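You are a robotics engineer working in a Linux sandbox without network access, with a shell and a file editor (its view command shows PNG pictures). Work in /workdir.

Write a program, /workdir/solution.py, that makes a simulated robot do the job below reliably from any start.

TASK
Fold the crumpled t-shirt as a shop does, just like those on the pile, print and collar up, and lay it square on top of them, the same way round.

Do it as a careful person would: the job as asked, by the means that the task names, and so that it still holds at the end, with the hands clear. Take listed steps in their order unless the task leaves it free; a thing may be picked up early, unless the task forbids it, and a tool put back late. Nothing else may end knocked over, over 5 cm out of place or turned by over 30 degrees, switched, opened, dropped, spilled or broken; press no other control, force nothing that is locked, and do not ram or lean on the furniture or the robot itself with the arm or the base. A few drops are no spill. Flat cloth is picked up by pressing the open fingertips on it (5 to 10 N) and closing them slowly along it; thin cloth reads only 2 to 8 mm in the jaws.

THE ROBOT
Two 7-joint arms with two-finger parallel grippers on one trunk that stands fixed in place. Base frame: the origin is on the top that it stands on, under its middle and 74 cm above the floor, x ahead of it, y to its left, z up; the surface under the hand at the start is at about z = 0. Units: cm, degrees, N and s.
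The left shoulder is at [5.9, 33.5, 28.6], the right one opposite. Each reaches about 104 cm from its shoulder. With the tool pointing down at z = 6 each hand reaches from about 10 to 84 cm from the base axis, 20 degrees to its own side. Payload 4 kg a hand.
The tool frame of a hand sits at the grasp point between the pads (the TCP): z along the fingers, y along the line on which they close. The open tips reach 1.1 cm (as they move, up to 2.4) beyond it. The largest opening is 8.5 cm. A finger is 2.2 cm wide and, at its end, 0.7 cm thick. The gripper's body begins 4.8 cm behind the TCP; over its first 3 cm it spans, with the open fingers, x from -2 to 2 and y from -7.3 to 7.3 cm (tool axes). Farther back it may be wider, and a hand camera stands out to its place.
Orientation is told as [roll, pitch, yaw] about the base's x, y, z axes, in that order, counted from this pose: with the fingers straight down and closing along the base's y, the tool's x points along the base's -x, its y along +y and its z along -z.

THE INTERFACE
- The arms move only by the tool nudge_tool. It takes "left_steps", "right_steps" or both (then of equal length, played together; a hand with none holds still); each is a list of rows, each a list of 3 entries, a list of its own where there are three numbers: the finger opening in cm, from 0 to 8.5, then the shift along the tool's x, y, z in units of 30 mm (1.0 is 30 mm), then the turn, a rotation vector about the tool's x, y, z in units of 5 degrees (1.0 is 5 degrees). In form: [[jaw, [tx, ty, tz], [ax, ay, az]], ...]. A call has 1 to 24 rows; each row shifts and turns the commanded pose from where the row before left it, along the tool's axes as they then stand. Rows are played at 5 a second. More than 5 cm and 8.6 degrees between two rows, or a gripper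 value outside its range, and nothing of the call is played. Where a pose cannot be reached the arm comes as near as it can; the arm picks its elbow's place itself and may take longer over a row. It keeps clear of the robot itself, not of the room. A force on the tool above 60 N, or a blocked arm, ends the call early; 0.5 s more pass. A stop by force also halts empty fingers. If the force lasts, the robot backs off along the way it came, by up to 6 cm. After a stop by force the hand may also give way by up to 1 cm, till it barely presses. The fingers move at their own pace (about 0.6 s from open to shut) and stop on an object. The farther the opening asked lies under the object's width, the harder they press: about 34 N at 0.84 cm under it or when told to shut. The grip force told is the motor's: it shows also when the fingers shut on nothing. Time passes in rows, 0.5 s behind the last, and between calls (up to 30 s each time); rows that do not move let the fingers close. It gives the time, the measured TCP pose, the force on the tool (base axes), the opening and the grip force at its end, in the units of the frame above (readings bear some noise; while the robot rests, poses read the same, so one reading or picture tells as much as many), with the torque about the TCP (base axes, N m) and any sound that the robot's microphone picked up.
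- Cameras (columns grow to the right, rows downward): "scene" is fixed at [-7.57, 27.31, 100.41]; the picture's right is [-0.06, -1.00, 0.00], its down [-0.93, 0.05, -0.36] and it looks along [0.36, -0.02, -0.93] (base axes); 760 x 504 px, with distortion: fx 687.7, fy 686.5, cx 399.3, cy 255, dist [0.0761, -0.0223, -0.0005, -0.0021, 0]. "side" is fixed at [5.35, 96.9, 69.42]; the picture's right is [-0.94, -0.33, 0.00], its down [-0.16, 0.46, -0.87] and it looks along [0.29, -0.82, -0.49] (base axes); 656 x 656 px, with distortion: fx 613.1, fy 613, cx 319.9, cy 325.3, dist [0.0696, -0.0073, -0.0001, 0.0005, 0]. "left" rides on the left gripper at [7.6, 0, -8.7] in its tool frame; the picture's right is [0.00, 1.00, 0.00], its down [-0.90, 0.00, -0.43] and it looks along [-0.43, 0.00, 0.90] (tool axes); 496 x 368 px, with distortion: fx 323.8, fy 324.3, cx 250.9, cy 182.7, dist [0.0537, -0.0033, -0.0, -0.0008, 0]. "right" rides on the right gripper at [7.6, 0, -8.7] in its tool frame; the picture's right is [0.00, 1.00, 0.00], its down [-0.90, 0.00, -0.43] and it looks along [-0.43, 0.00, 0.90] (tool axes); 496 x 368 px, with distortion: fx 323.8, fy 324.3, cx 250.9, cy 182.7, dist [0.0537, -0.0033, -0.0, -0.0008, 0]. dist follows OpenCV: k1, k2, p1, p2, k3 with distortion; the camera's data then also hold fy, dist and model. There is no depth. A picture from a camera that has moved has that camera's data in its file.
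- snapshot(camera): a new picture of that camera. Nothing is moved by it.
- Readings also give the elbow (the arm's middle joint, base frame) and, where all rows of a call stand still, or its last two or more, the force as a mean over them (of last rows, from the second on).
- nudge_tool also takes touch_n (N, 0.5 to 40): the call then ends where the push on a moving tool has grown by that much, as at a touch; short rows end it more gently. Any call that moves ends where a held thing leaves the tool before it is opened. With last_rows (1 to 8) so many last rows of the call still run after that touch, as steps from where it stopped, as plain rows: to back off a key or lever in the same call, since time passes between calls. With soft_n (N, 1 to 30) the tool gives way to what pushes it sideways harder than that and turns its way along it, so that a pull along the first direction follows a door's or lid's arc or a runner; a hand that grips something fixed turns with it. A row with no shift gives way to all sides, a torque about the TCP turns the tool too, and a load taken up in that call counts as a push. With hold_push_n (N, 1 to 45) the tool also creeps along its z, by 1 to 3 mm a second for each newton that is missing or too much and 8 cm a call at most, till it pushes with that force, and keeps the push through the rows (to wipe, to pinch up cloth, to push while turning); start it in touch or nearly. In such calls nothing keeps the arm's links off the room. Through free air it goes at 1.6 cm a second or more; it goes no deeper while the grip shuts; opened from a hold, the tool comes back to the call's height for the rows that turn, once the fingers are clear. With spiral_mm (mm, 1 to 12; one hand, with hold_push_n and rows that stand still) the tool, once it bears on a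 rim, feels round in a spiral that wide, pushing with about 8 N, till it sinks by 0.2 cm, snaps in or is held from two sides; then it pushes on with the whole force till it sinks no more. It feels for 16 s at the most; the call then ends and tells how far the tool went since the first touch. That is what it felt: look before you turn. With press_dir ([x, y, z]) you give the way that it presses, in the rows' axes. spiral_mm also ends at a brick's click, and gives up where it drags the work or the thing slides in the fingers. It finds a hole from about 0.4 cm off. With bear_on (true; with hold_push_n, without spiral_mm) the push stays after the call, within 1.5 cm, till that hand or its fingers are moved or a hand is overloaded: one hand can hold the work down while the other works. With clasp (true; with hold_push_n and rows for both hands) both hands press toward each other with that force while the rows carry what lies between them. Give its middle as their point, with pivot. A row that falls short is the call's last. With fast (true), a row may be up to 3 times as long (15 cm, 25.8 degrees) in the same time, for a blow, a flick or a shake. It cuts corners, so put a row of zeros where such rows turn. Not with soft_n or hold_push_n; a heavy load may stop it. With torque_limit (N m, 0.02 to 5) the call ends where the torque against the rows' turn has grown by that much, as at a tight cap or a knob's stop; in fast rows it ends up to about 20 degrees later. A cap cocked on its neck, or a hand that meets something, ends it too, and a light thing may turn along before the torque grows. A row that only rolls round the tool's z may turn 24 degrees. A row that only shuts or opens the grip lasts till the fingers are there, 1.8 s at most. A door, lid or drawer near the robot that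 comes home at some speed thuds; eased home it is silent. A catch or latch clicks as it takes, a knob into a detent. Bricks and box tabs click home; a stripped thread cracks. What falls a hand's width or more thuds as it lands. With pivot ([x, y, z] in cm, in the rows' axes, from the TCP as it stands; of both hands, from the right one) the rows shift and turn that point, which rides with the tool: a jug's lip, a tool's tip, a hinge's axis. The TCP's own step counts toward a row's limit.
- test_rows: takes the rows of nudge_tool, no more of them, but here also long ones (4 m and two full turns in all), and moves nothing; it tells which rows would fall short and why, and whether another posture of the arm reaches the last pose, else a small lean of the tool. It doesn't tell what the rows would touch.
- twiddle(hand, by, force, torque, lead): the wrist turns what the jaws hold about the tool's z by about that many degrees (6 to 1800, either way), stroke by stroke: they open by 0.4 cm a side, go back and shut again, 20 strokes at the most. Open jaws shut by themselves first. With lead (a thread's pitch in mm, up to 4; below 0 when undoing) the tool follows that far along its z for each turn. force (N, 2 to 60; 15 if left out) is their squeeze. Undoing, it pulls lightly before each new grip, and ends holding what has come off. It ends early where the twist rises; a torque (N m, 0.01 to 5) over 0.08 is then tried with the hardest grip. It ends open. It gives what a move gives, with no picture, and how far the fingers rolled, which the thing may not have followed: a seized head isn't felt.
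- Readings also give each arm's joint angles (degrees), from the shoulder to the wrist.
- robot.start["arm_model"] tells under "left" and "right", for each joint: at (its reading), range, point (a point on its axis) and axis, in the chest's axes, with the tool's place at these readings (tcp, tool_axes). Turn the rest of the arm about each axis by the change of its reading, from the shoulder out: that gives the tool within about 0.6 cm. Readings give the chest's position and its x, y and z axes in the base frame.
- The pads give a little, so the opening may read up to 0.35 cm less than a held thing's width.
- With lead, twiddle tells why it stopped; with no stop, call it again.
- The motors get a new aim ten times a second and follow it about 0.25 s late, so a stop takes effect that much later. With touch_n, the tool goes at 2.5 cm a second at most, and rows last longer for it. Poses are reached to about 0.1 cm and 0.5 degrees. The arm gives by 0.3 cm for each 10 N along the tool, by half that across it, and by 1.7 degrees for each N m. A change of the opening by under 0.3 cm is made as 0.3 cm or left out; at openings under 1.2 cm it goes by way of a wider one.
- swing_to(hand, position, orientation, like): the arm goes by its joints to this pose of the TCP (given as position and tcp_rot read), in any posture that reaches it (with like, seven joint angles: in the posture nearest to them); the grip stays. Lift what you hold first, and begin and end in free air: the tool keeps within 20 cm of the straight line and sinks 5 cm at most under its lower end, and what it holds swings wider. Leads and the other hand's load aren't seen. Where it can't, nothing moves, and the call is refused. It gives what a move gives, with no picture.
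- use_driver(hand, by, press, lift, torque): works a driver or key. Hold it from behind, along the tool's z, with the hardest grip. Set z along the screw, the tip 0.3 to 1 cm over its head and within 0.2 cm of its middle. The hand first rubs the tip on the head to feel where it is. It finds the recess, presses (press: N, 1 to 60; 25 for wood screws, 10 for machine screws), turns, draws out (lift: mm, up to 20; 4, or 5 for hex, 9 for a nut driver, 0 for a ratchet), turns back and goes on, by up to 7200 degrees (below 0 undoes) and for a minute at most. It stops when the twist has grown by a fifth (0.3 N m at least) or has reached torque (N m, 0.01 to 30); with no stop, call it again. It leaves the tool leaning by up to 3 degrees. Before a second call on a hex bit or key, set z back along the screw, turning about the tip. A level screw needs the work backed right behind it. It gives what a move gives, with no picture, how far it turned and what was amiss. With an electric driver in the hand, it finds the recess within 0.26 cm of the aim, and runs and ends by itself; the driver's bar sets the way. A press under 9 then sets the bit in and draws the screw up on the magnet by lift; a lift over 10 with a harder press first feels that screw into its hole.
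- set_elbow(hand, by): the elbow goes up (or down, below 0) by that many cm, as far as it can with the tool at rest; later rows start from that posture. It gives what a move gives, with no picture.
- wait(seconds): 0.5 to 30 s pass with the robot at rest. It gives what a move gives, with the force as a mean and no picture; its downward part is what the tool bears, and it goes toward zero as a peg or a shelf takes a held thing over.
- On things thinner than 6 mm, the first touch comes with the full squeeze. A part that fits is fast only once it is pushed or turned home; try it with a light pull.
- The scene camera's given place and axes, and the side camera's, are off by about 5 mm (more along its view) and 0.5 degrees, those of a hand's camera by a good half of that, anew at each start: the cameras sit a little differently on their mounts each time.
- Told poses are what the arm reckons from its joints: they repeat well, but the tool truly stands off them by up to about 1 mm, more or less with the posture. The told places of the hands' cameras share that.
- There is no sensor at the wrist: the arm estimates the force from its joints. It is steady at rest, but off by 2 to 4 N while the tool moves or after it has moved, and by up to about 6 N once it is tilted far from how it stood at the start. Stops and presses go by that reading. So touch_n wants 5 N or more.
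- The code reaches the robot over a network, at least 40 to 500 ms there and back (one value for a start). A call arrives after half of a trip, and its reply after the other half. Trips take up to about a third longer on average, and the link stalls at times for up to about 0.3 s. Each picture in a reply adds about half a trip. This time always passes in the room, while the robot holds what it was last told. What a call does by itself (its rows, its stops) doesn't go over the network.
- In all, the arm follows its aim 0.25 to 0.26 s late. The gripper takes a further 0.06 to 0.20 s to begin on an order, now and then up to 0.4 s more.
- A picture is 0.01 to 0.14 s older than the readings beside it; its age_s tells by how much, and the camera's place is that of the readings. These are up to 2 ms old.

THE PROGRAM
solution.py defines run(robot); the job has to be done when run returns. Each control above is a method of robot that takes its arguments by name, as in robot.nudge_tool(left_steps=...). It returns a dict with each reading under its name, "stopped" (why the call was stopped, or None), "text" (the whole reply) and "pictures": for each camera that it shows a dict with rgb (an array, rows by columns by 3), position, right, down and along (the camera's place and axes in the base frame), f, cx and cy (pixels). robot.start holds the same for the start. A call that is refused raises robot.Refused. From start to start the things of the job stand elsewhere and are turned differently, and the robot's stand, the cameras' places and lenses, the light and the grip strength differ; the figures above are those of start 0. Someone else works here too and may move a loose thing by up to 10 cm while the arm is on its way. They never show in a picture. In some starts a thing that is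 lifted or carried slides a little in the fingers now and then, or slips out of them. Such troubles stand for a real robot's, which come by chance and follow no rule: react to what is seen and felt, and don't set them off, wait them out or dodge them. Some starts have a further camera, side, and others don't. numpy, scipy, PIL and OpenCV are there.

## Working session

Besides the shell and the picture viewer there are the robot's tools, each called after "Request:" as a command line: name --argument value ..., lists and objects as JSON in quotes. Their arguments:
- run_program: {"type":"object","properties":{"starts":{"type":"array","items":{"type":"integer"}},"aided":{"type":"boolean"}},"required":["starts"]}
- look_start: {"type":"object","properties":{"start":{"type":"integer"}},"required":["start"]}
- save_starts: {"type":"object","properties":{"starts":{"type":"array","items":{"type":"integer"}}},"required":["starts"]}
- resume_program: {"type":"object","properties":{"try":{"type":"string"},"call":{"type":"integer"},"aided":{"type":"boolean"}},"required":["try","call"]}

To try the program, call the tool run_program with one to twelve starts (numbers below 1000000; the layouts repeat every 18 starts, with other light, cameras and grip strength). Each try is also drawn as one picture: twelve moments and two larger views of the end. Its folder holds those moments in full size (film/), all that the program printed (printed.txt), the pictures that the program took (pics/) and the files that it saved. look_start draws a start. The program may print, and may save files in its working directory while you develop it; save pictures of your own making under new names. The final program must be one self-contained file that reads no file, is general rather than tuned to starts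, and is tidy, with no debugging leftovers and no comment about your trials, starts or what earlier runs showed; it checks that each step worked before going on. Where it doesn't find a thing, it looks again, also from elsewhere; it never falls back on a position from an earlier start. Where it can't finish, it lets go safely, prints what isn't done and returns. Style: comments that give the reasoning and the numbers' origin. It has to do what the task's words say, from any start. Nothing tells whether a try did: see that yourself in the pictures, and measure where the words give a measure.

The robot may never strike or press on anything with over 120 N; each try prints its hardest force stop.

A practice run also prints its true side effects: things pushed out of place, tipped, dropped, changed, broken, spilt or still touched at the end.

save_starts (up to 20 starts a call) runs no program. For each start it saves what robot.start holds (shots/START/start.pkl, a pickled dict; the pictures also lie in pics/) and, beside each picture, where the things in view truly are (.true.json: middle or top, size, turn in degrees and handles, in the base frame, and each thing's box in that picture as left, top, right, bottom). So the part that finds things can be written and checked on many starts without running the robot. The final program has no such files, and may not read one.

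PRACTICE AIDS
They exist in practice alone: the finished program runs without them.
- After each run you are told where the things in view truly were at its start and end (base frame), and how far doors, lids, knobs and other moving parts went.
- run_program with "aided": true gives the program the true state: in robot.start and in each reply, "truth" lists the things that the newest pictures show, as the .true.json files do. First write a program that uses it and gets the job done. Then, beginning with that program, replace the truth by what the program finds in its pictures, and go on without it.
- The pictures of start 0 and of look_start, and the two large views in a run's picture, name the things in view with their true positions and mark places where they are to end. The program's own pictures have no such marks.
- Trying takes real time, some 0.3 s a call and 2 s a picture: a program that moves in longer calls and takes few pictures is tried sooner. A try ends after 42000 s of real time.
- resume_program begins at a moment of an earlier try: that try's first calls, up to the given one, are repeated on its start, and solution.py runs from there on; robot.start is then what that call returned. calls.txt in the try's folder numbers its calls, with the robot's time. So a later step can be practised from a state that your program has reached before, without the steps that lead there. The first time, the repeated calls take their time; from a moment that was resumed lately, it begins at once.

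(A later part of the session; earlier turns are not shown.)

View /workdir/view/a.png

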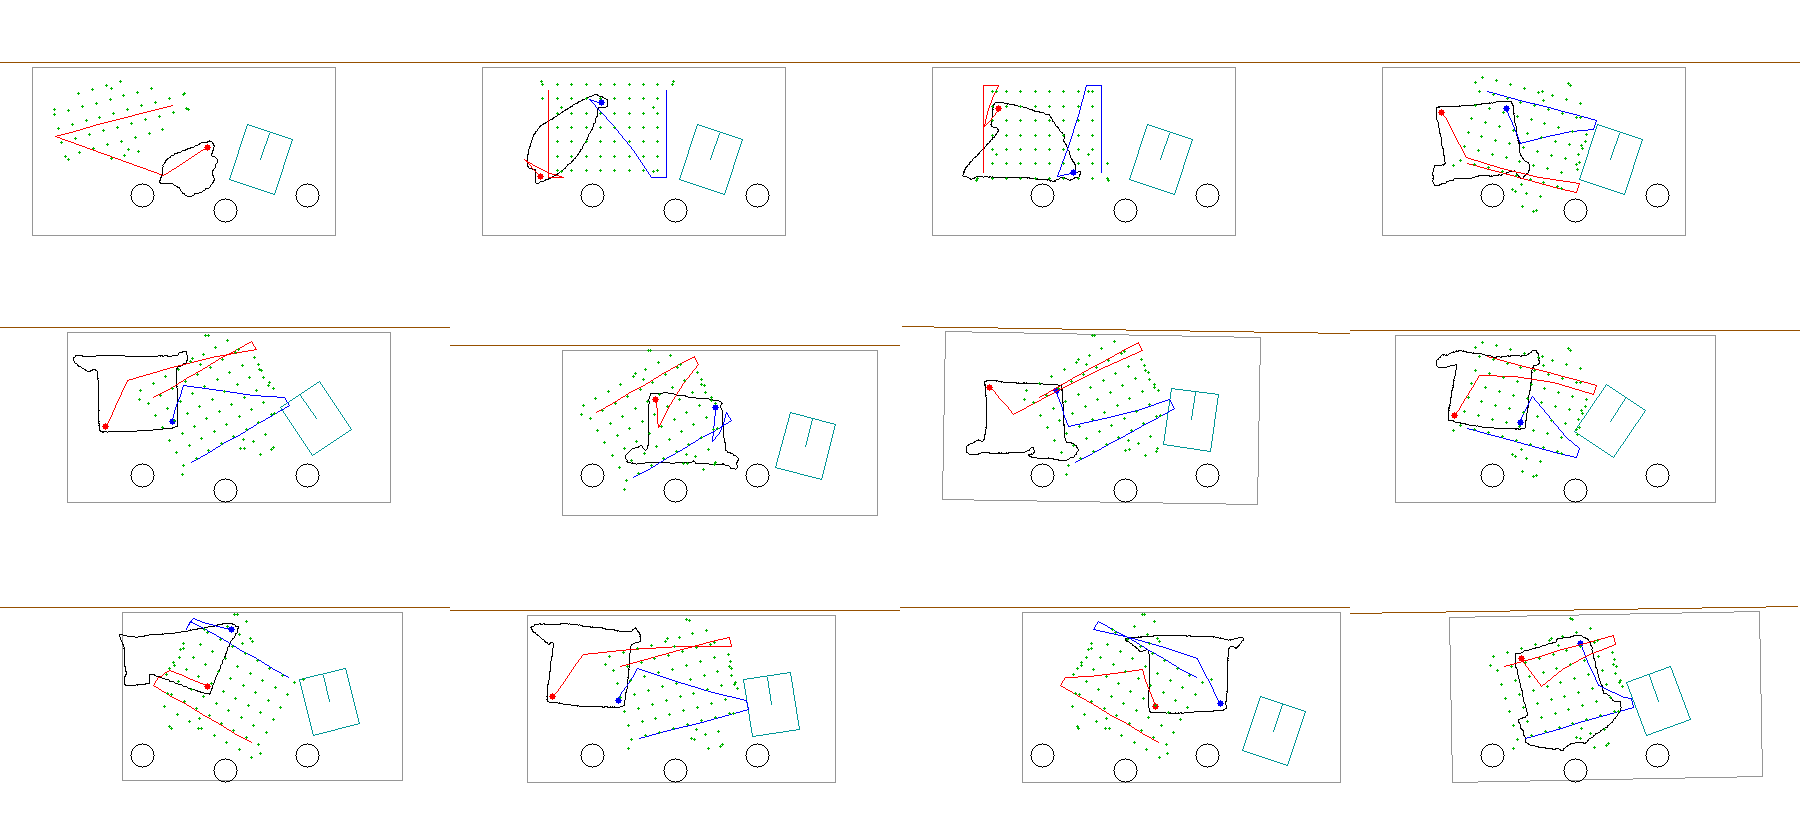

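```bash
cd /workdir && wc -l dev/*.py && cat build.sh && cat dev/a_base.py
```

```text
  234 dev/a_base.py
  102 dev/b_room.py
  200 dev/c_plan.py
  112 dev/d_arms.py
   64 dev/e_eyes.py
  258 dev/f_find.py
  241 dev/g_cloth.py
  190 dev/h_job.py
   39 dev/harness.py
   69 dev/lib0.py
   11 dev/x1.py
   36 dev/x2.py
 1556 total
#!/bin/bash
cd /workdir; cat dev/[a-h]_*.py "$@" dev/harness.py > solution.py; python3 -c "import ast;ast.parse(open('solution.py').read())"
import itertools
import re

import cv2
import numpy as np
from scipy import ndimage
from scipy.optimize import minimize
from scipy.spatial.transform import Rotation

HANDS = ('left', 'right')
OTHER = {'left': 'right', 'right': 'left'}
UP = np.array([0., 0., 1.])


class Trouble(Exception):
    """A step could not be planned, or did not go as planned."""


# ---------------------------------------------------------------- geometry

def unit(v):
    v = np.asarray(v, float)
    return v / np.maximum(np.linalg.norm(v, axis=-1, keepdims=True), 1e-9)


def heading(deg):
    return np.array([np.cos(np.radians(deg)), np.sin(np.radians(deg))])


def bearing(v):
    return np.degrees(np.arctan2(v[1], v[0]))


def wrap(deg):
    return (deg + 180) % 360 - 180


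def turn2(deg):
    c, s = heading(deg)
    return np.array([[c, -s], [s, c]])


def at(xy, z):
    return np.array([xy[0], xy[1], z], float)


def about(axis, deg):
    """Rotation matrices about base axis 0, 1 or 2; deg may be an array."""
    a = np.radians(np.asarray(deg, float))
    i, j = (axis + 1) % 3, (axis + 2) % 3
    R = np.zeros(a.shape + (3, 3))
    R[..., axis, axis] = 1
    R[..., i, i] = R[..., j, j] = np.cos(a)
    R[..., j, i] = np.sin(a)
    R[..., i, j] = -np.sin(a)
    return R


TOOL_DOWN = np.diag([-1., 1., -1.])


def tool(yaw, pitch=0., roll=0.):
    """Tool axes for told angles. At pitch 0 the hand's camera looks toward the yaw;
    a positive pitch tips the fingers toward the camera's side."""
    return about(2, yaw) @ about(1, pitch) @ about(0, roll) @ TOOL_DOWN


def told_angles(R):
    return Rotation.from_matrix(R @ TOOL_DOWN).as_euler('xyz', degrees=True)


def turn_between(A, B):
    return Rotation.from_matrix(A.T @ B).as_rotvec(degrees=True)


# ---------------------------------------------------------------- cameras

def project(cam, points):
    """Pixels of base-frame points; far outside the picture for what the lens cannot see."""
    d = np.asarray(points, float) - cam['position']
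    depth = d @ cam['along']
    x, y = (d @ cam[k] / np.maximum(depth, 1e-3) for k in ('right', 'down'))
    k1, k2, p1, p2, k3 = cam.get('dist', np.zeros(5))
    r2 = np.minimum(x * x + y * y, 2.0)
    gain = 1 + r2 * (k1 + r2 * (k2 + r2 * k3))
    u = x * gain + 2 * p1 * x * y + p2 * (r2 + 2 * x * x)
    v = y * gain + 2 * p2 * x * y + p1 * (r2 + 2 * y * y)
    pixel = np.stack([cam['cx'] + cam['f'] * u, cam['cy'] + cam.get('fy', cam['f']) * v], -1)
    return np.where(((depth < 1) | (r2 >= 2.0))[..., None], -1e4, pixel)


def on_plane(cam, pixels, z):
    """Where the rays through these pixels meet the level z."""
    K = np.array([[cam['f'], 0, cam['cx']], [0, cam.get('fy', cam['f']), cam['cy']], [0, 0, 1]])
    xy = cv2.undistortPoints(np.asarray(pixels, float).reshape(-1, 1, 2), K,
                             np.asarray(cam.get('dist', np.zeros(5)), float)).reshape(-1, 2)
    ray = xy[:, :1] * cam['right'] + xy[:, 1:] * cam['down'] + cam['along']
    reach = (z - cam['position'][2]) / np.minimum(ray[:, 2], -0.05)
    return (cam['position'] + ray * reach[:, None])[:, :2]


class Chart:
    """A square map of a level plane; its columns run along `angle`, its rows 90 degrees on."""

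    def __init__(self, centre, half, scale, angle=0.):
        self.centre, self.scale, self.axes = np.asarray(centre, float), scale, turn2(angle)
        self.n = int(2 * half * scale)

    def world(self, pixels):
        return self.centre + (np.asarray(pixels) - (self.n - 1) / 2) / self.scale @ self.axes.T

    def pixel(self, xy):
        return (np.asarray(xy) - self.centre) @ self.axes * self.scale + (self.n - 1) / 2

    def cells(self):
        return self.world(np.stack(np.meshgrid(np.arange(self.n), np.arange(self.n)), -1))

    def warp(self, cam, z, *images):
        xy = self.cells()
        uv = project(cam, np.dstack([xy, np.full(xy.shape[:2], z)])).astype(np.float32)
        return [cv2.remap(np.asarray(im, np.float32), uv[..., 0], uv[..., 1], cv2.INTER_LINEAR) for im in images]

    def fill(self, polygon):
        out = np.zeros((self.n, self.n), np.uint8)
        cv2.fillPoly(out, [np.round(self.pixel(polygon) * 16).astype(np.int32)], 1, shift=4)
        return out > 0

    def read(self, image, xy):
        p = self.pixel(xy)
        return ndimage.map_coordinates(np.asarray(image, np.float32), [p[..., 1], p[..., 0]], order=1, mode='nearest')


def disc(radius):
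    r = max(1, int(round(radius)))
    return cv2.getStructuringElement(cv2.MORPH_ELLIPSE, (2 * r + 1, 2 * r + 1))


def grow(mask, radius):
    return cv2.dilate(mask.astype(np.uint8), disc(radius)) > 0


def shrink(mask, radius):
    return cv2.erode(mask.astype(np.uint8), disc(radius)) > 0


# ---------------------------------------------------------------- the robot's body

# Link lengths as read off robot.start['arm_model']; its side offsets (under 1 cm) are left to the margins.
SHOULDER = {'left': np.array([6., 33., 28.6]), 'right': np.array([6., -33., 28.6])}
MIRROR = {'left': 1, 'right': -1}
UPPER_ARM, FOREARM, WRIST_TO_TCP = 42.1, 31.4, 31.0
JOINT_LIMIT = np.array([175, 126, 175, 145, 175, 117, 175])
LENS = np.array([7.6, 0., -8.7])
LENS_PITCH = 25.5  # the pitch at which a hand's camera looks straight down
# Balls (x, y, z, radius) that cover the hand, in tool axes: fingers, knuckles, body, camera, wrist module.
HAND_BALLS = np.array([[0, 2, -1, 2.2], [0, -2, -1, 2.2], [0, 4, -6, 3.4], [0, -4, -6, 3.4], [0, 0, -11, 4.8],
                       [8, 0, -9.5, 2.8], [0, 0, -16, 4.6], [5.5, 2.5, -16, 3], [5.5, -2.5, -16, 3],
                       [0, 0, -21, 4.6], [0, 0, -26, 4.8], [0, 0, -31, 6]])
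# Balls that cover the camera mast between the arms, as triangulated from the fixed cameras.
MAST = np.array([[1.5, 0, 5, 6], [-6, 0, 7, 6], [-12, 0, 78, 9]]
                + [[0.5 - 0.22 * z, 0, z, 3] for z in range(12, 76, 4)])


def forward(hand, q):
    """Elbow, wrist and tool axes for joint angles q[..., 7]."""
    q, s = np.asarray(q, float), MIRROR[hand]
    R = about(2, -s * q[..., 0]) @ about(1, q[..., 1])
    elbow = SHOULDER[hand] + UPPER_ARM * R[..., 2]
    R = R @ about(2, s * q[..., 2]) @ about(1, q[..., 3])
    wrist = elbow + FOREARM * R[..., 2]
    return elbow, wrist, R @ about(2, s * q[..., 4]) @ about(1, q[..., 5]) @ about(2, s * q[..., 6] + 180)


def inverse(hand, p, R):
    """Joint angles with the elbow up, the posture the arm itself keeps to; NaN out of reach."""
    s = MIRROR[hand]
    w = p - WRIST_TO_TCP * R[..., 2] - SHOULDER[hand]
    azimuth = np.degrees(np.arctan2(w[..., 1], w[..., 0]))
    span = np.linalg.norm(w, axis=-1)
    with np.errstate(invalid='ignore'):
        bend = np.arccos((span ** 2 - UPPER_ARM ** 2 - FOREARM ** 2) / (2 * UPPER_ARM * FOREARM))
    lean = np.arccos(w[..., 2] / span) - np.arctan2(FOREARM * np.sin(bend), UPPER_ARM + FOREARM * np.cos(bend))
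    W = np.swapaxes(about(2, azimuth) @ about(1, np.degrees(lean + bend)), -1, -2) @ R
    wrist = np.degrees([np.arctan2(W[..., 1, 2], W[..., 0, 2]), np.arccos(np.clip(W[..., 2, 2], -1, 1)),
                        np.arctan2(-W[..., 2, 1], W[..., 2, 0])])
    return np.stack([-s * azimuth, np.degrees(lean), 0 * span, np.degrees(bend),
                     s * wrist[0], wrist[1], s * wrist[2]], -1)


def arm_balls(hand, q):
    """Balls [..., n, 4] that cover the moving links; the hand's come last."""
    elbow, wrist, R = forward(hand, q)
    shoulder = np.broadcast_to(SHOULDER[hand], elbow.shape)
    links = [shoulder + t * (elbow - shoulder) for t in np.linspace(0.16, 1, 7)]
    links += [elbow + t * (wrist - elbow) for t in (0.2, 0.4, 0.6, 0.8)]
    tcp = wrist + WRIST_TO_TCP * R[..., 2]
    centres = np.concatenate([np.stack(links, -2), tcp[..., None, :] + HAND_BALLS[:, :3] @ np.swapaxes(R, -1, -2)], -2)
    radii = np.r_[6, 5.2, 5, 5, 5, 5.5, 7, 5.5, 5, 5, 5, HAND_BALLS[:, 3]]
    return np.concatenate([centres, np.broadcast_to(radii[:, None], centres.shape[:-1] + (1,))], -1)


def column_balls(hand):
    return np.array([[*SHOULDER[hand][:2], z, r] for z, r in ((3, 5), (9, 5), (15, 5), (21, 5.5), (28, 7))])


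def gap_between(a, b):
    """The narrowest gap between two sets of balls."""
    d = np.linalg.norm(a[..., :, None, :3] - b[..., None, :, :3], axis=-1) - a[..., :, None, 3] - b[..., None, :, 3]
    return d.min((-1, -2))


def hidden_by_robot(cam, name, joints):
    """The pixels of a picture that the robot covers."""
    h, w = cam['rgb'].shape[:2]
    mask = np.zeros((h, w), np.uint8)
    balls = [MAST] + [column_balls(k) for k in HANDS]
    for k in HANDS:
        arm = arm_balls(k, joints[k])
        balls.append(arm[:-len(HAND_BALLS)] if k == name else arm)
    balls = np.vstack(balls)
    shell = unit([d for d in itertools.product((-1, 0, 1), repeat=3) if any(d)])
    for outline in project(cam, balls[:, None, :3] + shell * (balls[:, None, 3:] + 1.5)):
        outline = outline[outline[:, 0] > -5e3]
        if len(outline) > 2:
            cv2.fillConvexPoly(mask, cv2.convexHull(outline.astype(np.int32)), 1)
    if name in HANDS:
        # The hand's own open fingers: blocks from 4 cm out, and from just beyond their tips back.
        for side in (-1, 1):
            block = np.array(list(itertools.product((-1.25, 1.3), (4.05 * side, 5.5 * side), (1.3, -4.5)))) - LENS
            view = dict(cam, position=np.zeros(3), right=np.array([0, 1., 0]),
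                        down=np.array([-.902, 0, -.431]), along=np.array([-.431, 0, .902]))
            outline = np.vstack([project(view, block), [[w / 2 + side * w * 0.6, h * 0.9], [w / 2 + side * w * 0.6, h * 1.2]]])
            cv2.fillConvexPoly(mask, cv2.convexHull(outline.astype(np.int32)), 1)
    return mask > 0
```

```bash
cd /workdir && cat dev/b_room.py dev/c_plan.py
```

```text
# ---------------------------------------------------------------- the room

def cloth_pixels(rgb):
    """Teal and the print's blue. The table is grey and the wall brown, so neither lacks this much red."""
    r, g, b = np.moveaxis(cv2.GaussianBlur(np.asarray(rgb, np.float32), (0, 0), 0.7), -1, 0)
    return ((g + b) / 2 - r > 0.24 * np.maximum(g, b) + 3) & (b > 0.75 * g)


class Room:
    """The table top as a rectangle, and which of its sides have a wall, voted from every picture so far."""

    def __init__(self):
        self.chart = Chart((10, 0), 130, 1.0)
        self.seen, self.alike, self.joined, self.wood = np.zeros((4, self.chart.n, self.chart.n))
        # The robot stands on the table, so the strip that joins its three feet is table.
        self.feet = np.array([[x + dx, y + dy] for x, y in ((6, 33), (6, -33), (0, 0))
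                              for dx, dy in ((3, 0), (-3, 0), (0, 3), (0, -3))], float)
        self.top = self.chart.fill(cv2.convexHull(self.feet.astype(np.float32))[:, 0])
        self.pile = None
        self.shaded = np.linalg.norm(self.chart.cells()[:, :, None] - self.feet, axis=-1).min(-1) < 6

    def add(self, cam):
        """Vote for the cells that are smooth and of the table's colour, and against the others."""
        rgb = cv2.GaussianBlur(cam['rgb'].astype(np.float32), (0, 0), 1.5) + 2
        light = np.log(rgb.mean(-1))
        rough = np.hypot(cv2.Sobel(light, -1, 1, 0), cv2.Sobel(light, -1, 0, 1)) / 8
        cloth = cloth_pixels(cam['rgb'])
        rgb, rough, free, cloth = self.chart.warp(cam, 0, rgb, cv2.dilate(rough, disc(1)), ~cam['hidden'], cloth)
        free = (free > 0.99) & ~grow(cloth > 0.2, 4) & ~self.shaded
        sample = free & self.top
        if sample.sum() < 40:
            return
        tint = np.log(np.maximum(rgb, 1) / np.median(rgb[sample], 0))
        light, warmth = tint.mean(-1), tint[..., 0] - tint[..., 2]
        alike = (abs(warmth) < 0.055) & (light > -0.35) & (light < 0.3) & (rough < 0.012)
        # Grey flagstones have the table's colour, but an edge always parts them from it.
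        parts = ndimage.label(alike & free)[0]
        self.joined += np.isin(parts, parts[sample & alike])
        self.alike += free & alike
        self.seen += free
        self.wood += free * ((warmth > 0.13) & (light < -0.3))

    def fit(self):
        """The rectangle round the feet that gathers the most votes; unseen cells count slightly against."""
        score = np.select([self.seen == 0, 2 * self.alike < self.seen, self.joined > 0], [-0.05, -8, 1], 0.3)
        best = max(self._fit_at(score, a) for a in range(0, 90, 3))
        _, self.angle, lo, hi = max(self._fit_at(score, best[1] + a) for a in np.arange(-2, 2.1, 0.5))
        self.axes, self.lo, self.hi = turn2(self.angle), np.array(lo), np.array(hi)
        self.corners = np.array([lo, (hi[0], lo[1]), hi, (lo[0], hi[1])]) @ self.axes.T
        self.top |= shrink(self.chart.fill(self.corners), 3) & (score > 0)
        self.sides = [(s * self.axes[:, k], s * bound[k]) for k in (0, 1) for s, bound in ((-1, lo), (1, hi))]
        cells = self.chart.cells()
        wood = []
        for i, (normal, offset) in enumerate(self.sides):
            k = 1 - i // 2
            beyond, along = cells @ normal - offset, cells @ self.axes[:, k]
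            strip = (beyond > 2) & (beyond < 14) & (along > lo[k]) & (along < hi[k])
            wood.append((self.wood[strip].sum() + 30) / (self.seen[strip].sum() + 50))
        # The table is pushed up to the wall with its woodiest long side; a sign on that wall is flush with the
        # edge. Any other side that may have a wall beyond it gets 15 cm of air.
        k = int(np.argmin(self.hi - self.lo))
        self.back = 2 * k + int(wood[2 * k + 1] > wood[2 * k])
        self.walls = [(normal, offset + (1 if i == self.back else 15)) for i, (normal, offset) in enumerate(self.sides)
                      if i == self.back or (wood[i] > 0.45 and i // 2 != k)]

    def _fit_at(self, score, angle):
        turned = Chart((0, 0), 130, 1.0, angle)
        total = cv2.integral(self.chart.read(score, turned.cells()).astype(np.float64))
        feet = turned.pixel(self.feet).astype(int)
        (u0, v0), (u1, v1) = feet.min(0), feet.max(0)
        a, b, c, d = u0, u1, v0, v1
        for _ in range(5):
            run = total[d] - total[c]
            a, b = np.argmin(run[:u0 + 1]), u1 + np.argmax(run[u1:])
            run = total[:, b] - total[:, a]
            c, d = np.argmin(run[:v0 + 1]), v1 + np.argmax(run[v1:])
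        half = turned.n / 2
        return run[d] - run[c], angle, (a - half, c - half), (b - half, d - half)

    def clearance(self, balls):
        """How far balls [..., n, 4] keep from the walls, the table and the pile."""
        xy, z, r = balls[..., :2], balls[..., 2], balls[..., 3]
        gap = z - r + 1
        for normal, offset in self.walls:
            gap = np.minimum(gap, offset - xy @ normal - r)
        if self.pile:
            outside = np.maximum(abs(self.pile.local(xy)) - self.pile.size / 2, 0)
            gap = np.minimum(gap, np.sqrt((outside ** 2).sum(-1) + np.maximum(z - self.pile.top, 0) ** 2) - r + 1)
        return gap.min(-1)

    def elbow_room(self, xy):
        """How far points on the table lie from the robot's feet, the pile and the wall; and from the open edges."""
        blocked = np.minimum(self.sides[self.back][1] + 1 - xy @ self.sides[self.back][0], 99)
        for x, y, r in ((6, 33, 5), (6, -33, 5), (0, 0, 5.5)):
            blocked = np.minimum(blocked, np.linalg.norm(xy - (x, y), axis=-1) - r)
        if self.pile:
            outside = abs(self.pile.local(xy)) - self.pile.size / 2 - 0.7
            blocked = np.minimum(blocked, np.linalg.norm(np.maximum(outside, 0), axis=-1) + np.minimum(outside.max(-1), 0))
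        # The fitted rectangle is about 1 cm shy of each true edge, whose blur votes against it.
        return blocked, np.min([offset + 1 - xy @ normal for normal, offset in self.sides], 0)


# ---------------------------------------------------------------- planning the arms

TIP = 2.3  # the nearly shut fingertips reach this far beyond the TCP; paths are told for that point
SELF_GAP = 1.5  # kept between the robot's own parts, beyond the balls that cover them
APPROACH = 11  # the height from which the fingertips go straight down
LEAN_STEP = 8
LEANS = np.array([(x, y) for x in range(-48, 49, LEAN_STEP) for y in range(-48, 49, LEAN_STEP)
                  if np.hypot(x, y) < 51], float)
LEAN_CHANGE = np.linalg.norm(LEANS[:, None] - LEANS, axis=-1)
FIXED_PARTS = {h: np.vstack([MAST, column_balls(OTHER[h])]) for h in HANDS}


def leaned(yaw, lean):
    """Tool axes at this yaw, with the hand's body leaning from upright by the level vector `lean` (degrees)."""
    lean = np.asarray(lean, float)
    axis = np.stack([-lean[..., 1], lean[..., 0], 0 * lean[..., 0]], -1)
    tilt = Rotation.from_rotvec(axis.reshape(-1, 3), degrees=True).as_matrix().reshape(lean.shape[:-1] + (3, 3))
    return tilt @ tool(yaw)


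def joints_for(hand, tip, R):
    return inverse(hand, tip - TIP * R[..., 2], R)


def slack(room, hand, q, other=None):
    """The least room (cm) that postures q leave to anything; 4 degrees to a joint's end count as 1 cm."""
    lost = np.isnan(q).any(-1)
    q = np.nan_to_num(q)
    balls = arm_balls(hand, q)
    gaps = [room.clearance(balls), gap_between(balls, FIXED_PARTS[hand]) - SELF_GAP,
            gap_between(balls[..., -len(HAND_BALLS):, :], column_balls(hand)) - SELF_GAP,
            (JOINT_LIMIT - (8, 5, 0, 3, 70, 5, 14) - abs(q)).min(-1) / 4,
            (q[..., 3] - 26) / 5, (q[..., 5] - 14) / 4]  # a straight elbow or wrist is singular
    if other is not None:
        gaps.append(gap_between(balls, other) - SELF_GAP)
    return np.where(lost, -20, np.min(gaps, 0))


class Way:
    """How a pinched point is to be carried: the fingertips' points, and how far the cloth has turned at each.
    The jaws close along the bearing `closing`, give or take `play`; `wish` are the leans that suit the cloth best."""

    def __init__(self, tips, turns, closing, play=30, wish=0.):
        self.tips, self.closing, self.play = np.asarray(tips, float), closing, play
        self.turns = np.broadcast_to(np.asarray(turns, float), len(self.tips))
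        self.wish = np.broadcast_to(wish, (len(self.tips), 2))

    def holds(self, room, hand):
        """The ways for this hand to pinch, best first: (cost, yaw, lean). Both fingertips must meet the
        table together, so the hand may lean only about the line on which they close."""
        off, side, pitch = np.array(list(itertools.product(np.linspace(-self.play, self.play, 1 + 2 * (self.play // 15)),
                                                           (90, -90), range(-40, 41, 8)))).T
        yaw = self.closing + side + off
        lean = heading(yaw).T * pitch[:, None]
        R = leaned(yaw, lean)
        room_left = np.minimum(*(slack(room, hand, joints_for(hand, self.tips[0] + z * UP, R)) for z in (0, APPROACH)))
        # The last joint is at mid range with the camera outward; it must not run into its end on the way.
        azimuth = np.unwrap(bearing((self.tips - SHOULDER[hand]).T), period=360)
        wound = abs(wrap(yaw - azimuth[0] - 180)[:, None] + self.turns - azimuth + azimuth[0]).max(1)
        cost = (((lean - self.wish[0]) ** 2).sum(1) / 600 + (off / 40) ** 2 + np.maximum(1.5 - room_left, 0) ** 2
                + (np.maximum(wound - 110, 0) / 30) ** 2)
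        return [(cost[i], yaw[i], lean[i]) for i in np.argsort(cost) if room_left[i] > 0 and wound[i] < 160]


class Track:
    """A way with a hand on it: the tool's yaw and lean at each point."""

    def __init__(self, hand, way, yaw, lean):
        self.hand, self.tips, self.wish, self.yaws = hand, way.tips.copy(), way.wish, yaw + way.turns
        self.leans = np.tile(lean, (len(self.tips), 1))

    def axes(self):
        return leaned(self.yaws, self.leans)

    def joints(self):
        return joints_for(self.hand, self.tips, self.axes())

    def balls(self):
        return arm_balls(self.hand, np.nan_to_num(self.joints()))

    def poses(self):
        return [(tip - TIP * R[:, 2], R) for tip, R in zip(self.tips, self.axes())]

    def choose_leans(self, room, other):
        """Lean as little as reach and clearance allow: a shortest path over a grid of leans."""
        R = leaned(self.yaws[:, None], np.broadcast_to(LEANS, (len(self.tips),) + LEANS.shape))
        room_left = slack(room, self.hand, joints_for(self.hand, self.tips[:, None], R), other[:, None])
        cost = ((LEANS - self.wish[:, None]) ** 2).sum(-1) / 900 + 3 * np.maximum(1.2 - room_left, 0) ** 2 + 30 * (room_left < 0)
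        change = np.where(LEAN_CHANGE < 2.3 * LEAN_STEP, (LEAN_CHANGE / 14) ** 2, 1e4)
        total, back = (np.linalg.norm(LEANS - self.leans[0], axis=-1) / 8) ** 2 + cost[1], []
        for row in cost[2:]:
            ways = total[:, None] + change
            back.append(ways.argmin(0))
            total = ways.min(0) + row
        nodes = [int(total.argmin())]
        for step in back[::-1]:
            nodes.append(step[nodes[-1]])
        self.leans[1:] = LEANS[nodes[::-1]]


class Carry:
    """Tracks that are played together, with the resting posture of a hand that has none."""

    def __init__(self, room, tracks):
        self.room, self.tracks, self.hands, self.rest = room, tracks, [t.hand for t in tracks], {}
        for t in tracks:
            t.choose_leans(room, np.full((len(t.tips), 1, 4), (0, 0, -99, 1)))
        if len(tracks) == 1:
            idle, t = OTHER[tracks[0].hand], tracks[0]
            cloth = np.array([[x, y, z, 8] for x, y, top in t.tips for z in (0, top / 2)])
            self.rest[idle] = parking(room, idle, np.vstack([t.balls()[::2, 5::2].reshape(-1, 4), cloth]))
        for t in (tracks + tracks[::-1][1:]):
            if self.least_slack() > 1.2:
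                break
            t.choose_leans(room, self.beside(t))
        self.slack = self.least_slack()
        self.strain = sum(((t.leans - t.wish)[[0, -1]] ** 2).sum() / 600 + ((t.leans - t.wish) ** 2).sum(1).mean() / 900
                          for t in tracks) + max(1.2 - self.slack, 0) ** 2

    def beside(self, track):
        other = OTHER[track.hand]
        if other in self.rest:
            return np.tile(arm_balls(other, self.rest[other]), (len(track.tips), 1, 1))
        return next(t.balls() for t in self.tracks if t.hand == other)

    def least_slack(self):
        # A jump of a wrist joint means that it would have to turn through its end.
        return min(-20 if abs(np.diff(t.joints(), axis=0)).max() > 100 else
                   slack(self.room, t.hand, t.joints(), self.beside(t)).min() for t in self.tracks)

    def approach(self):
        """The postures from which the hands go down to pinch."""
        return {**self.rest, **{t.hand: joints_for(t.hand, t.tips[0] + APPROACH * UP, t.axes()[0]) for t in self.tracks}}

    def paths(self, first, end=None):
        return {t.hand: t.poses()[first:end] for t in self.tracks}


def plan_carry(room, ways, orders=None, tries=3):
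    """The best Carry along these ways (one or two), or None."""
    options = []
    for hands in orders or itertools.permutations(HANDS, len(ways)):
        holds = [way.holds(room, hand)[:14] for hand, way in zip(hands, ways)]
        if not all(holds):
            continue
        balls = [np.array([arm_balls(hand, joints_for(hand, way.tips[0], leaned(yaw, lean))) for _, yaw, lean in some])
                 for hand, way, some in zip(hands, ways, holds)]
        apart = gap_between(balls[0][:, None], balls[1]) - SELF_GAP if len(ways) > 1 else np.full(len(holds[0]), 9.)
        for pick in np.argwhere(apart > 0):
            chosen = [some[i] for some, i in zip(holds, pick)]
            options.append((sum(c[0] for c in chosen) + max(1.5 - apart[tuple(pick)], 0) ** 2, hands, chosen))
    best, tried = None, []
    for _, hands, chosen in sorted(options, key=lambda o: o[0]):
        yaws = np.array([c[1] for c in chosen])
        if any(hands == h and abs(wrap(yaws - y)).max() < 40 for h, y in tried):
            continue
        tried.append((hands, yaws))
        carry = Carry(room, [Track(h, way, yaw, lean) for h, way, (_, yaw, lean) in zip(hands, ways, chosen)])
        if carry.slack > 0 and (best is None or carry.strain < best.strain):
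            best = carry
        if len(tried) >= tries or (best and best.strain < 1.5):
            break
    return best


def route(room, hand, start, goal, other):
    """Joint waypoints from start to goal, clear of everything and above the cloth; None if there are none."""
    ends = np.array([start, goal], float)
    least = min(0.5, slack(room, hand, ends, other).min() - 0.3)
    floor = min(11, (arm_balls(hand, ends)[..., 2] - arm_balls(hand, ends)[..., 3]).min() - 1)

    def free(a, b):
        q = np.linspace(a, b, 3 + int(abs(b - a)[:4].max() / 4 + abs(b - a)[4:].max() / 15))
        balls = arm_balls(hand, q)
        return slack(room, hand, q, other).min() >= least and (balls[..., 2] - balls[..., 3]).min() >= floor

    if free(*ends):
        return [ends[1]]
    # Detours: the arm drawn in or raised, at the bearing of either end or between them.
    shapes = [(-12, 100, 92), (-25, 125, 80), (-8, 78, 108), (10, 95, 75), (-30, 100, 108), (5, 125, 50)]
    bearings = [e[0] + e[2] * np.cos(np.radians(e[1])) for e in ends]
    vias = [[np.array([b, s[0], 0, s[1], 0, s[2], w]) for s in shapes for w in ends[:, 6]]
            for b in (bearings[0], np.mean(bearings), bearings[1])]
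    ways = [[v] for v in sum(vias, [])] + [[a, b] for a, b in zip(vias[0], vias[2])]
    for way in sorted(ways, key=lambda w: abs(np.diff([ends[0], *w, ends[1]], axis=0)).sum()):
        stops = [ends[0], *way, ends[1]]
        if all(free(a, b) for a, b in zip(stops, stops[1:])):
            return stops[1:]
    return None


def parking(room, hand, away_from):
    """The drawn-in posture that keeps the arm farthest from these balls."""
    q = np.array([[b, lean, 0, bend, 0, 180 - lean - bend, 0] for b in range(-160, 161, 10)
                  for lean, bend in ((-10, 100), (-20, 122))], float)
    apart = gap_between(arm_balls(hand, q)[:, 5:], away_from)
    score = np.minimum(apart, 28) - 10 * np.maximum(1.5 - slack(room, hand, q), 0) - abs(q[:, 0]) / 40
    return q[score.argmax()]
```

```bash
cd /workdir && cat dev/d_arms.py dev/e_eyes.py
```

```text
# ---------------------------------------------------------------- moving the arms

class Arms:
    """The robot's calls in base-frame terms."""

    def __init__(self, robot, room):
        self.robot, self.room, self.state = robot, room, robot.start
        self.jaw = {h: 8.5 for h in HANDS}

    def pose(self, hand):
        roll, pitch, yaw = self.state[hand + '_tcp_rot']
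        return np.array(self.state[hand + '_position'], float), tool(yaw, pitch, roll)

    def tip(self, hand):
        p, R = self.pose(hand)
        return p + TIP * R[:, 2]

    def joints(self, hand):
        return np.array(self.state[hand + '_joint angles'], float)

    def balls(self, hand):
        return arm_balls(hand, self.joints(hand))

    def gap(self, hand):
        return self.state[hand + '_finger_gap']

    def mark(self, name, cam):
        return dict(cam, rgb=balanced(cam['rgb']), hidden=hidden_by_robot(cam, name, {h: self.joints(h) for h in HANDS}))

    def picture(self, name):
        return self.mark(name, self.robot.snapshot(camera=name)['pictures'][name])

    def _send(self, rows, **options):
        self.state = self.robot.nudge_tool(**{h + '_steps': r for h, r in rows.items()}, **options)

    def play(self, paths, stride=4.8, **options):
        """Run the hands through lists of poses; True if they arrived. A row that falls short ends its call,
        so the rest is sent again from there, without the pose that was out of reach."""
        goals = list(zip(*paths.values()))
        while goals:
            here = {h: self.pose(h) for h in paths}
            rows, leg_of_row = {h: [] for h in paths}, []
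            for leg, goal in enumerate(goals):
                steps = {h: (p - here[h][0], turn_between(here[h][1], R)) for h, (p, R) in zip(paths, goal)}
                n = max(1 + int(max(np.linalg.norm(d) / stride, np.linalg.norm(w) / 8.3)) for d, w in steps.values())
                for (h, (d, w)), pose in zip(steps.items(), goal):
                    for i in range(n):
                        R = here[h][1] @ Rotation.from_rotvec(w * i / n, degrees=True).as_matrix()
                        rows[h].append([float(self.jaw[h]), (R.T @ d / n / 3).tolist(), (w / n / 5).tolist()])
                    here[h] = pose
                leg_of_row += [leg] * n
            self._send({h: r[:24] for h, r in rows.items()}, **options)
            if self.state['stopped']:
                return False
            short = re.search(r'as far as the arm can: row (\d+)', self.state['text'])
            goals = goals[leg_of_row[int(short[1]) - 1] + 1:] if short else goals[(leg_of_row + [len(goals)])[min(24, len(leg_of_row))]:]
        return all(np.linalg.norm(self.pose(h)[0] - path[-1][0]) < 2 for h, path in paths.items())

    def must_play(self, paths, **options):
        """Like play, but only the cloth's slipping out may end the move early."""
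        if not self.play(paths, **options) and 'left the tool' not in (self.state['stopped'] or ''):
            raise Trouble('an arm did not get along its way: %s' % (self.state['stopped'] or 'out of reach'))

    def work_jaws(self, openings, **options):
        self._send({h: [[float(w), [0, 0, 0], [0, 0, 0]] for w in ws] for h, ws in openings.items()}, **options)
        self.jaw.update({h: ws[-1] for h, ws in openings.items()})

    def _swing(self, hand, goal):
        """By the joints, in pieces whose bow stays well within the 20 cm that swing_to allows."""
        start = self.joints(hand)
        pieces = 1 + int(abs(goal - start)[0] * 0.011)
        for q in np.linspace(start, goal, pieces + 1)[1:]:
            _, wrist, R = forward(hand, q)
            p = wrist + WRIST_TO_TCP * R[:, 2]
            try:
                self.state = self.robot.swing_to(hand=hand, position=p.tolist(), orientation=told_angles(R).tolist(),
                                                 like=q.tolist())
            except self.robot.Refused:
                _, wrists, axes = forward(hand, np.linspace(self.joints(hand), q, 12)[1:])
                self.play({hand: list(zip(wrists + WRIST_TO_TCP * axes[..., 2], axes))})
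            if np.linalg.norm(self.pose(hand)[0] - p) > 2:
                raise Trouble('the %s arm did not get to where it was sent' % hand)

    def find_ways(self, goals, making_way=True):
        """Moves [(hand, waypoints)] that bring the arms to these postures, one making way if need be."""
        orders = [[(h, goals[h]) for h in order] for order in itertools.permutations(goals)]
        for h in HANDS if making_way else ():
            passing = np.vstack([arm_balls(OTHER[h], q) for q in
                                 np.linspace(self.joints(OTHER[h]), goals.get(OTHER[h], self.joints(OTHER[h])), 4)])
            orders.append([(h, parking(self.room, h, passing))] + [(k, goals[k]) for k in (OTHER[h], h) if k in goals])
        for order in orders:
            now, moves = {h: self.joints(h) for h in HANDS}, []
            for hand, goal in order:
                way = route(self.room, hand, now[hand], goal, arm_balls(OTHER[hand], now[OTHER[hand]]))
                if way is None or slack(self.room, hand, goal, arm_balls(OTHER[hand], now[OTHER[hand]])) < -0.5:
                    break
                moves.append((hand, way))
                now[hand] = goal
            else:
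                return moves
        return None

    def travel(self, goals):
        moves = self.find_ways(goals)
        if moves is None:
            raise Trouble('no free way for the arms')
        for hand, way in moves:
            for q in way:
                if abs(q - self.joints(hand)).max() > 3:
                    self._swing(hand, q)


# ---------------------------------------------------------------- looking

def balanced(rgb):
    """The picture with the table, its largest bright and colourless part, made a neutral 180."""
    px = rgb[::4, ::4].reshape(-1, 3).astype(np.float32)
    plain = px[np.ptp(px, axis=1) < 0.27 * px.max(1)]
    if len(plain) < 300:
        return rgb.astype(np.float32)
    light = plain.sum(1)
    return rgb * (180 / np.maximum(np.median(plain[light >= np.median(light)], 0), 1)).astype(np.float32)


def in_view(lens, eye, R, points, balls):
    """Which points a hand's camera at `eye` would see past its open fingers and the robot's links."""
    h, w = lens['rgb'].shape[:2]
    u, v = project(dict(lens, position=eye, right=R[:, 1], down=R @ (-.902, 0, -.431), along=R @ (-.431, 0, .902)),
                   points).T
    framed = (u > 6) & (u < w - 6) & (v > 6) & (v < h - 6) & ((v < 0.6 * h) | (abs(u - w / 2) < 0.2 * w))
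    rays, centres = points - eye, balls[:, :3] - eye
    t = np.clip(rays @ centres.T / (rays ** 2).sum(1)[:, None], 0, 1)
    return framed & (np.linalg.norm(t[..., None] * rays[:, None] - centres, axis=-1) > balls[:, 3] + 1).all(1)


def look_at(arms, points, heights=(50, 57, 64), avoid=()):
    """A hand's picture of these points from as nearly above as may be, and away from the places in `avoid`."""
    room, centre = arms.room, (points.min(0) + points.max(0)) / 2
    eyes = np.array([centre + (x, y, z) for x in range(-24, 25, 8) for y in range(-24, 25, 8) for z in heights])
    eyes, yaws = np.repeat(eyes, 12, 0), np.tile(np.arange(0, 360, 30), len(eyes))
    off = eyes - centre
    slant = np.degrees(np.arctan2(np.hypot(*off[:, :2].T), off[:, 2]))
    # The points are put 8 degrees above the middle of the picture, whose lower corners the fingers cover.
    R = leaned(0, unit(off[:, :2]) * slant[:, None]) @ TOOL_DOWN @ tool(yaws, LENS_PITCH - 8)
    cost = (slant / 20) ** 2 + off[:, 2] / 40
    for place in avoid:
        cost += np.maximum(18 - np.linalg.norm((eyes - place)[:, :2], axis=1), 0)
    sight = np.array([[*(centre + (0, 0, z)), np.ptp(points[:, :2], axis=0).max() / 2.5] for z in (0, 25, 50)])
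    options = []
    for hand in HANDS:
        other, lens = OTHER[hand], arms.robot.start['pictures'][hand]
        q = inverse(hand, eyes - R @ LENS, R)
        for rest, effort in ((arms.joints(other), 0), (parking(room, other, np.vstack([sight, column_balls(hand)])), .3)):
            beside = arm_balls(other, rest)
            able = np.flatnonzero(slack(room, hand, q, beside) > 1)
            for i in able[np.argsort(cost[able])[:150]]:
                balls = np.vstack([beside, MAST, *map(column_balls, HANDS), arm_balls(hand, q[i])[:-len(HAND_BALLS)]])
                missed = 1 - in_view(lens, eyes[i], R[i], points, balls).mean()
                way = abs(q[i] - arms.joints(hand)).max() / 400
                options.append((20 * missed + cost[i] + effort + way, hand, {other: rest, hand: q[i]}))
    for _, hand, goals in sorted(options, key=lambda o: o[0])[:25]:
        if arms.find_ways(goals) is not None:
            arms.travel(goals)
            if arms.jaw[hand] < 8.5:
                arms.work_jaws({hand: [8.5]})
            cam = arms.picture(hand)
            room.add(cam)
            return cam
    raise Trouble('no place to look from')


def patch(centre, radius, z=0.):
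    """Points that fill a level disc."""
    return np.array([at(centre + radius * r * heading(a), z) for r in (0.5, 1) for a in range(0, 360, 20)])
```

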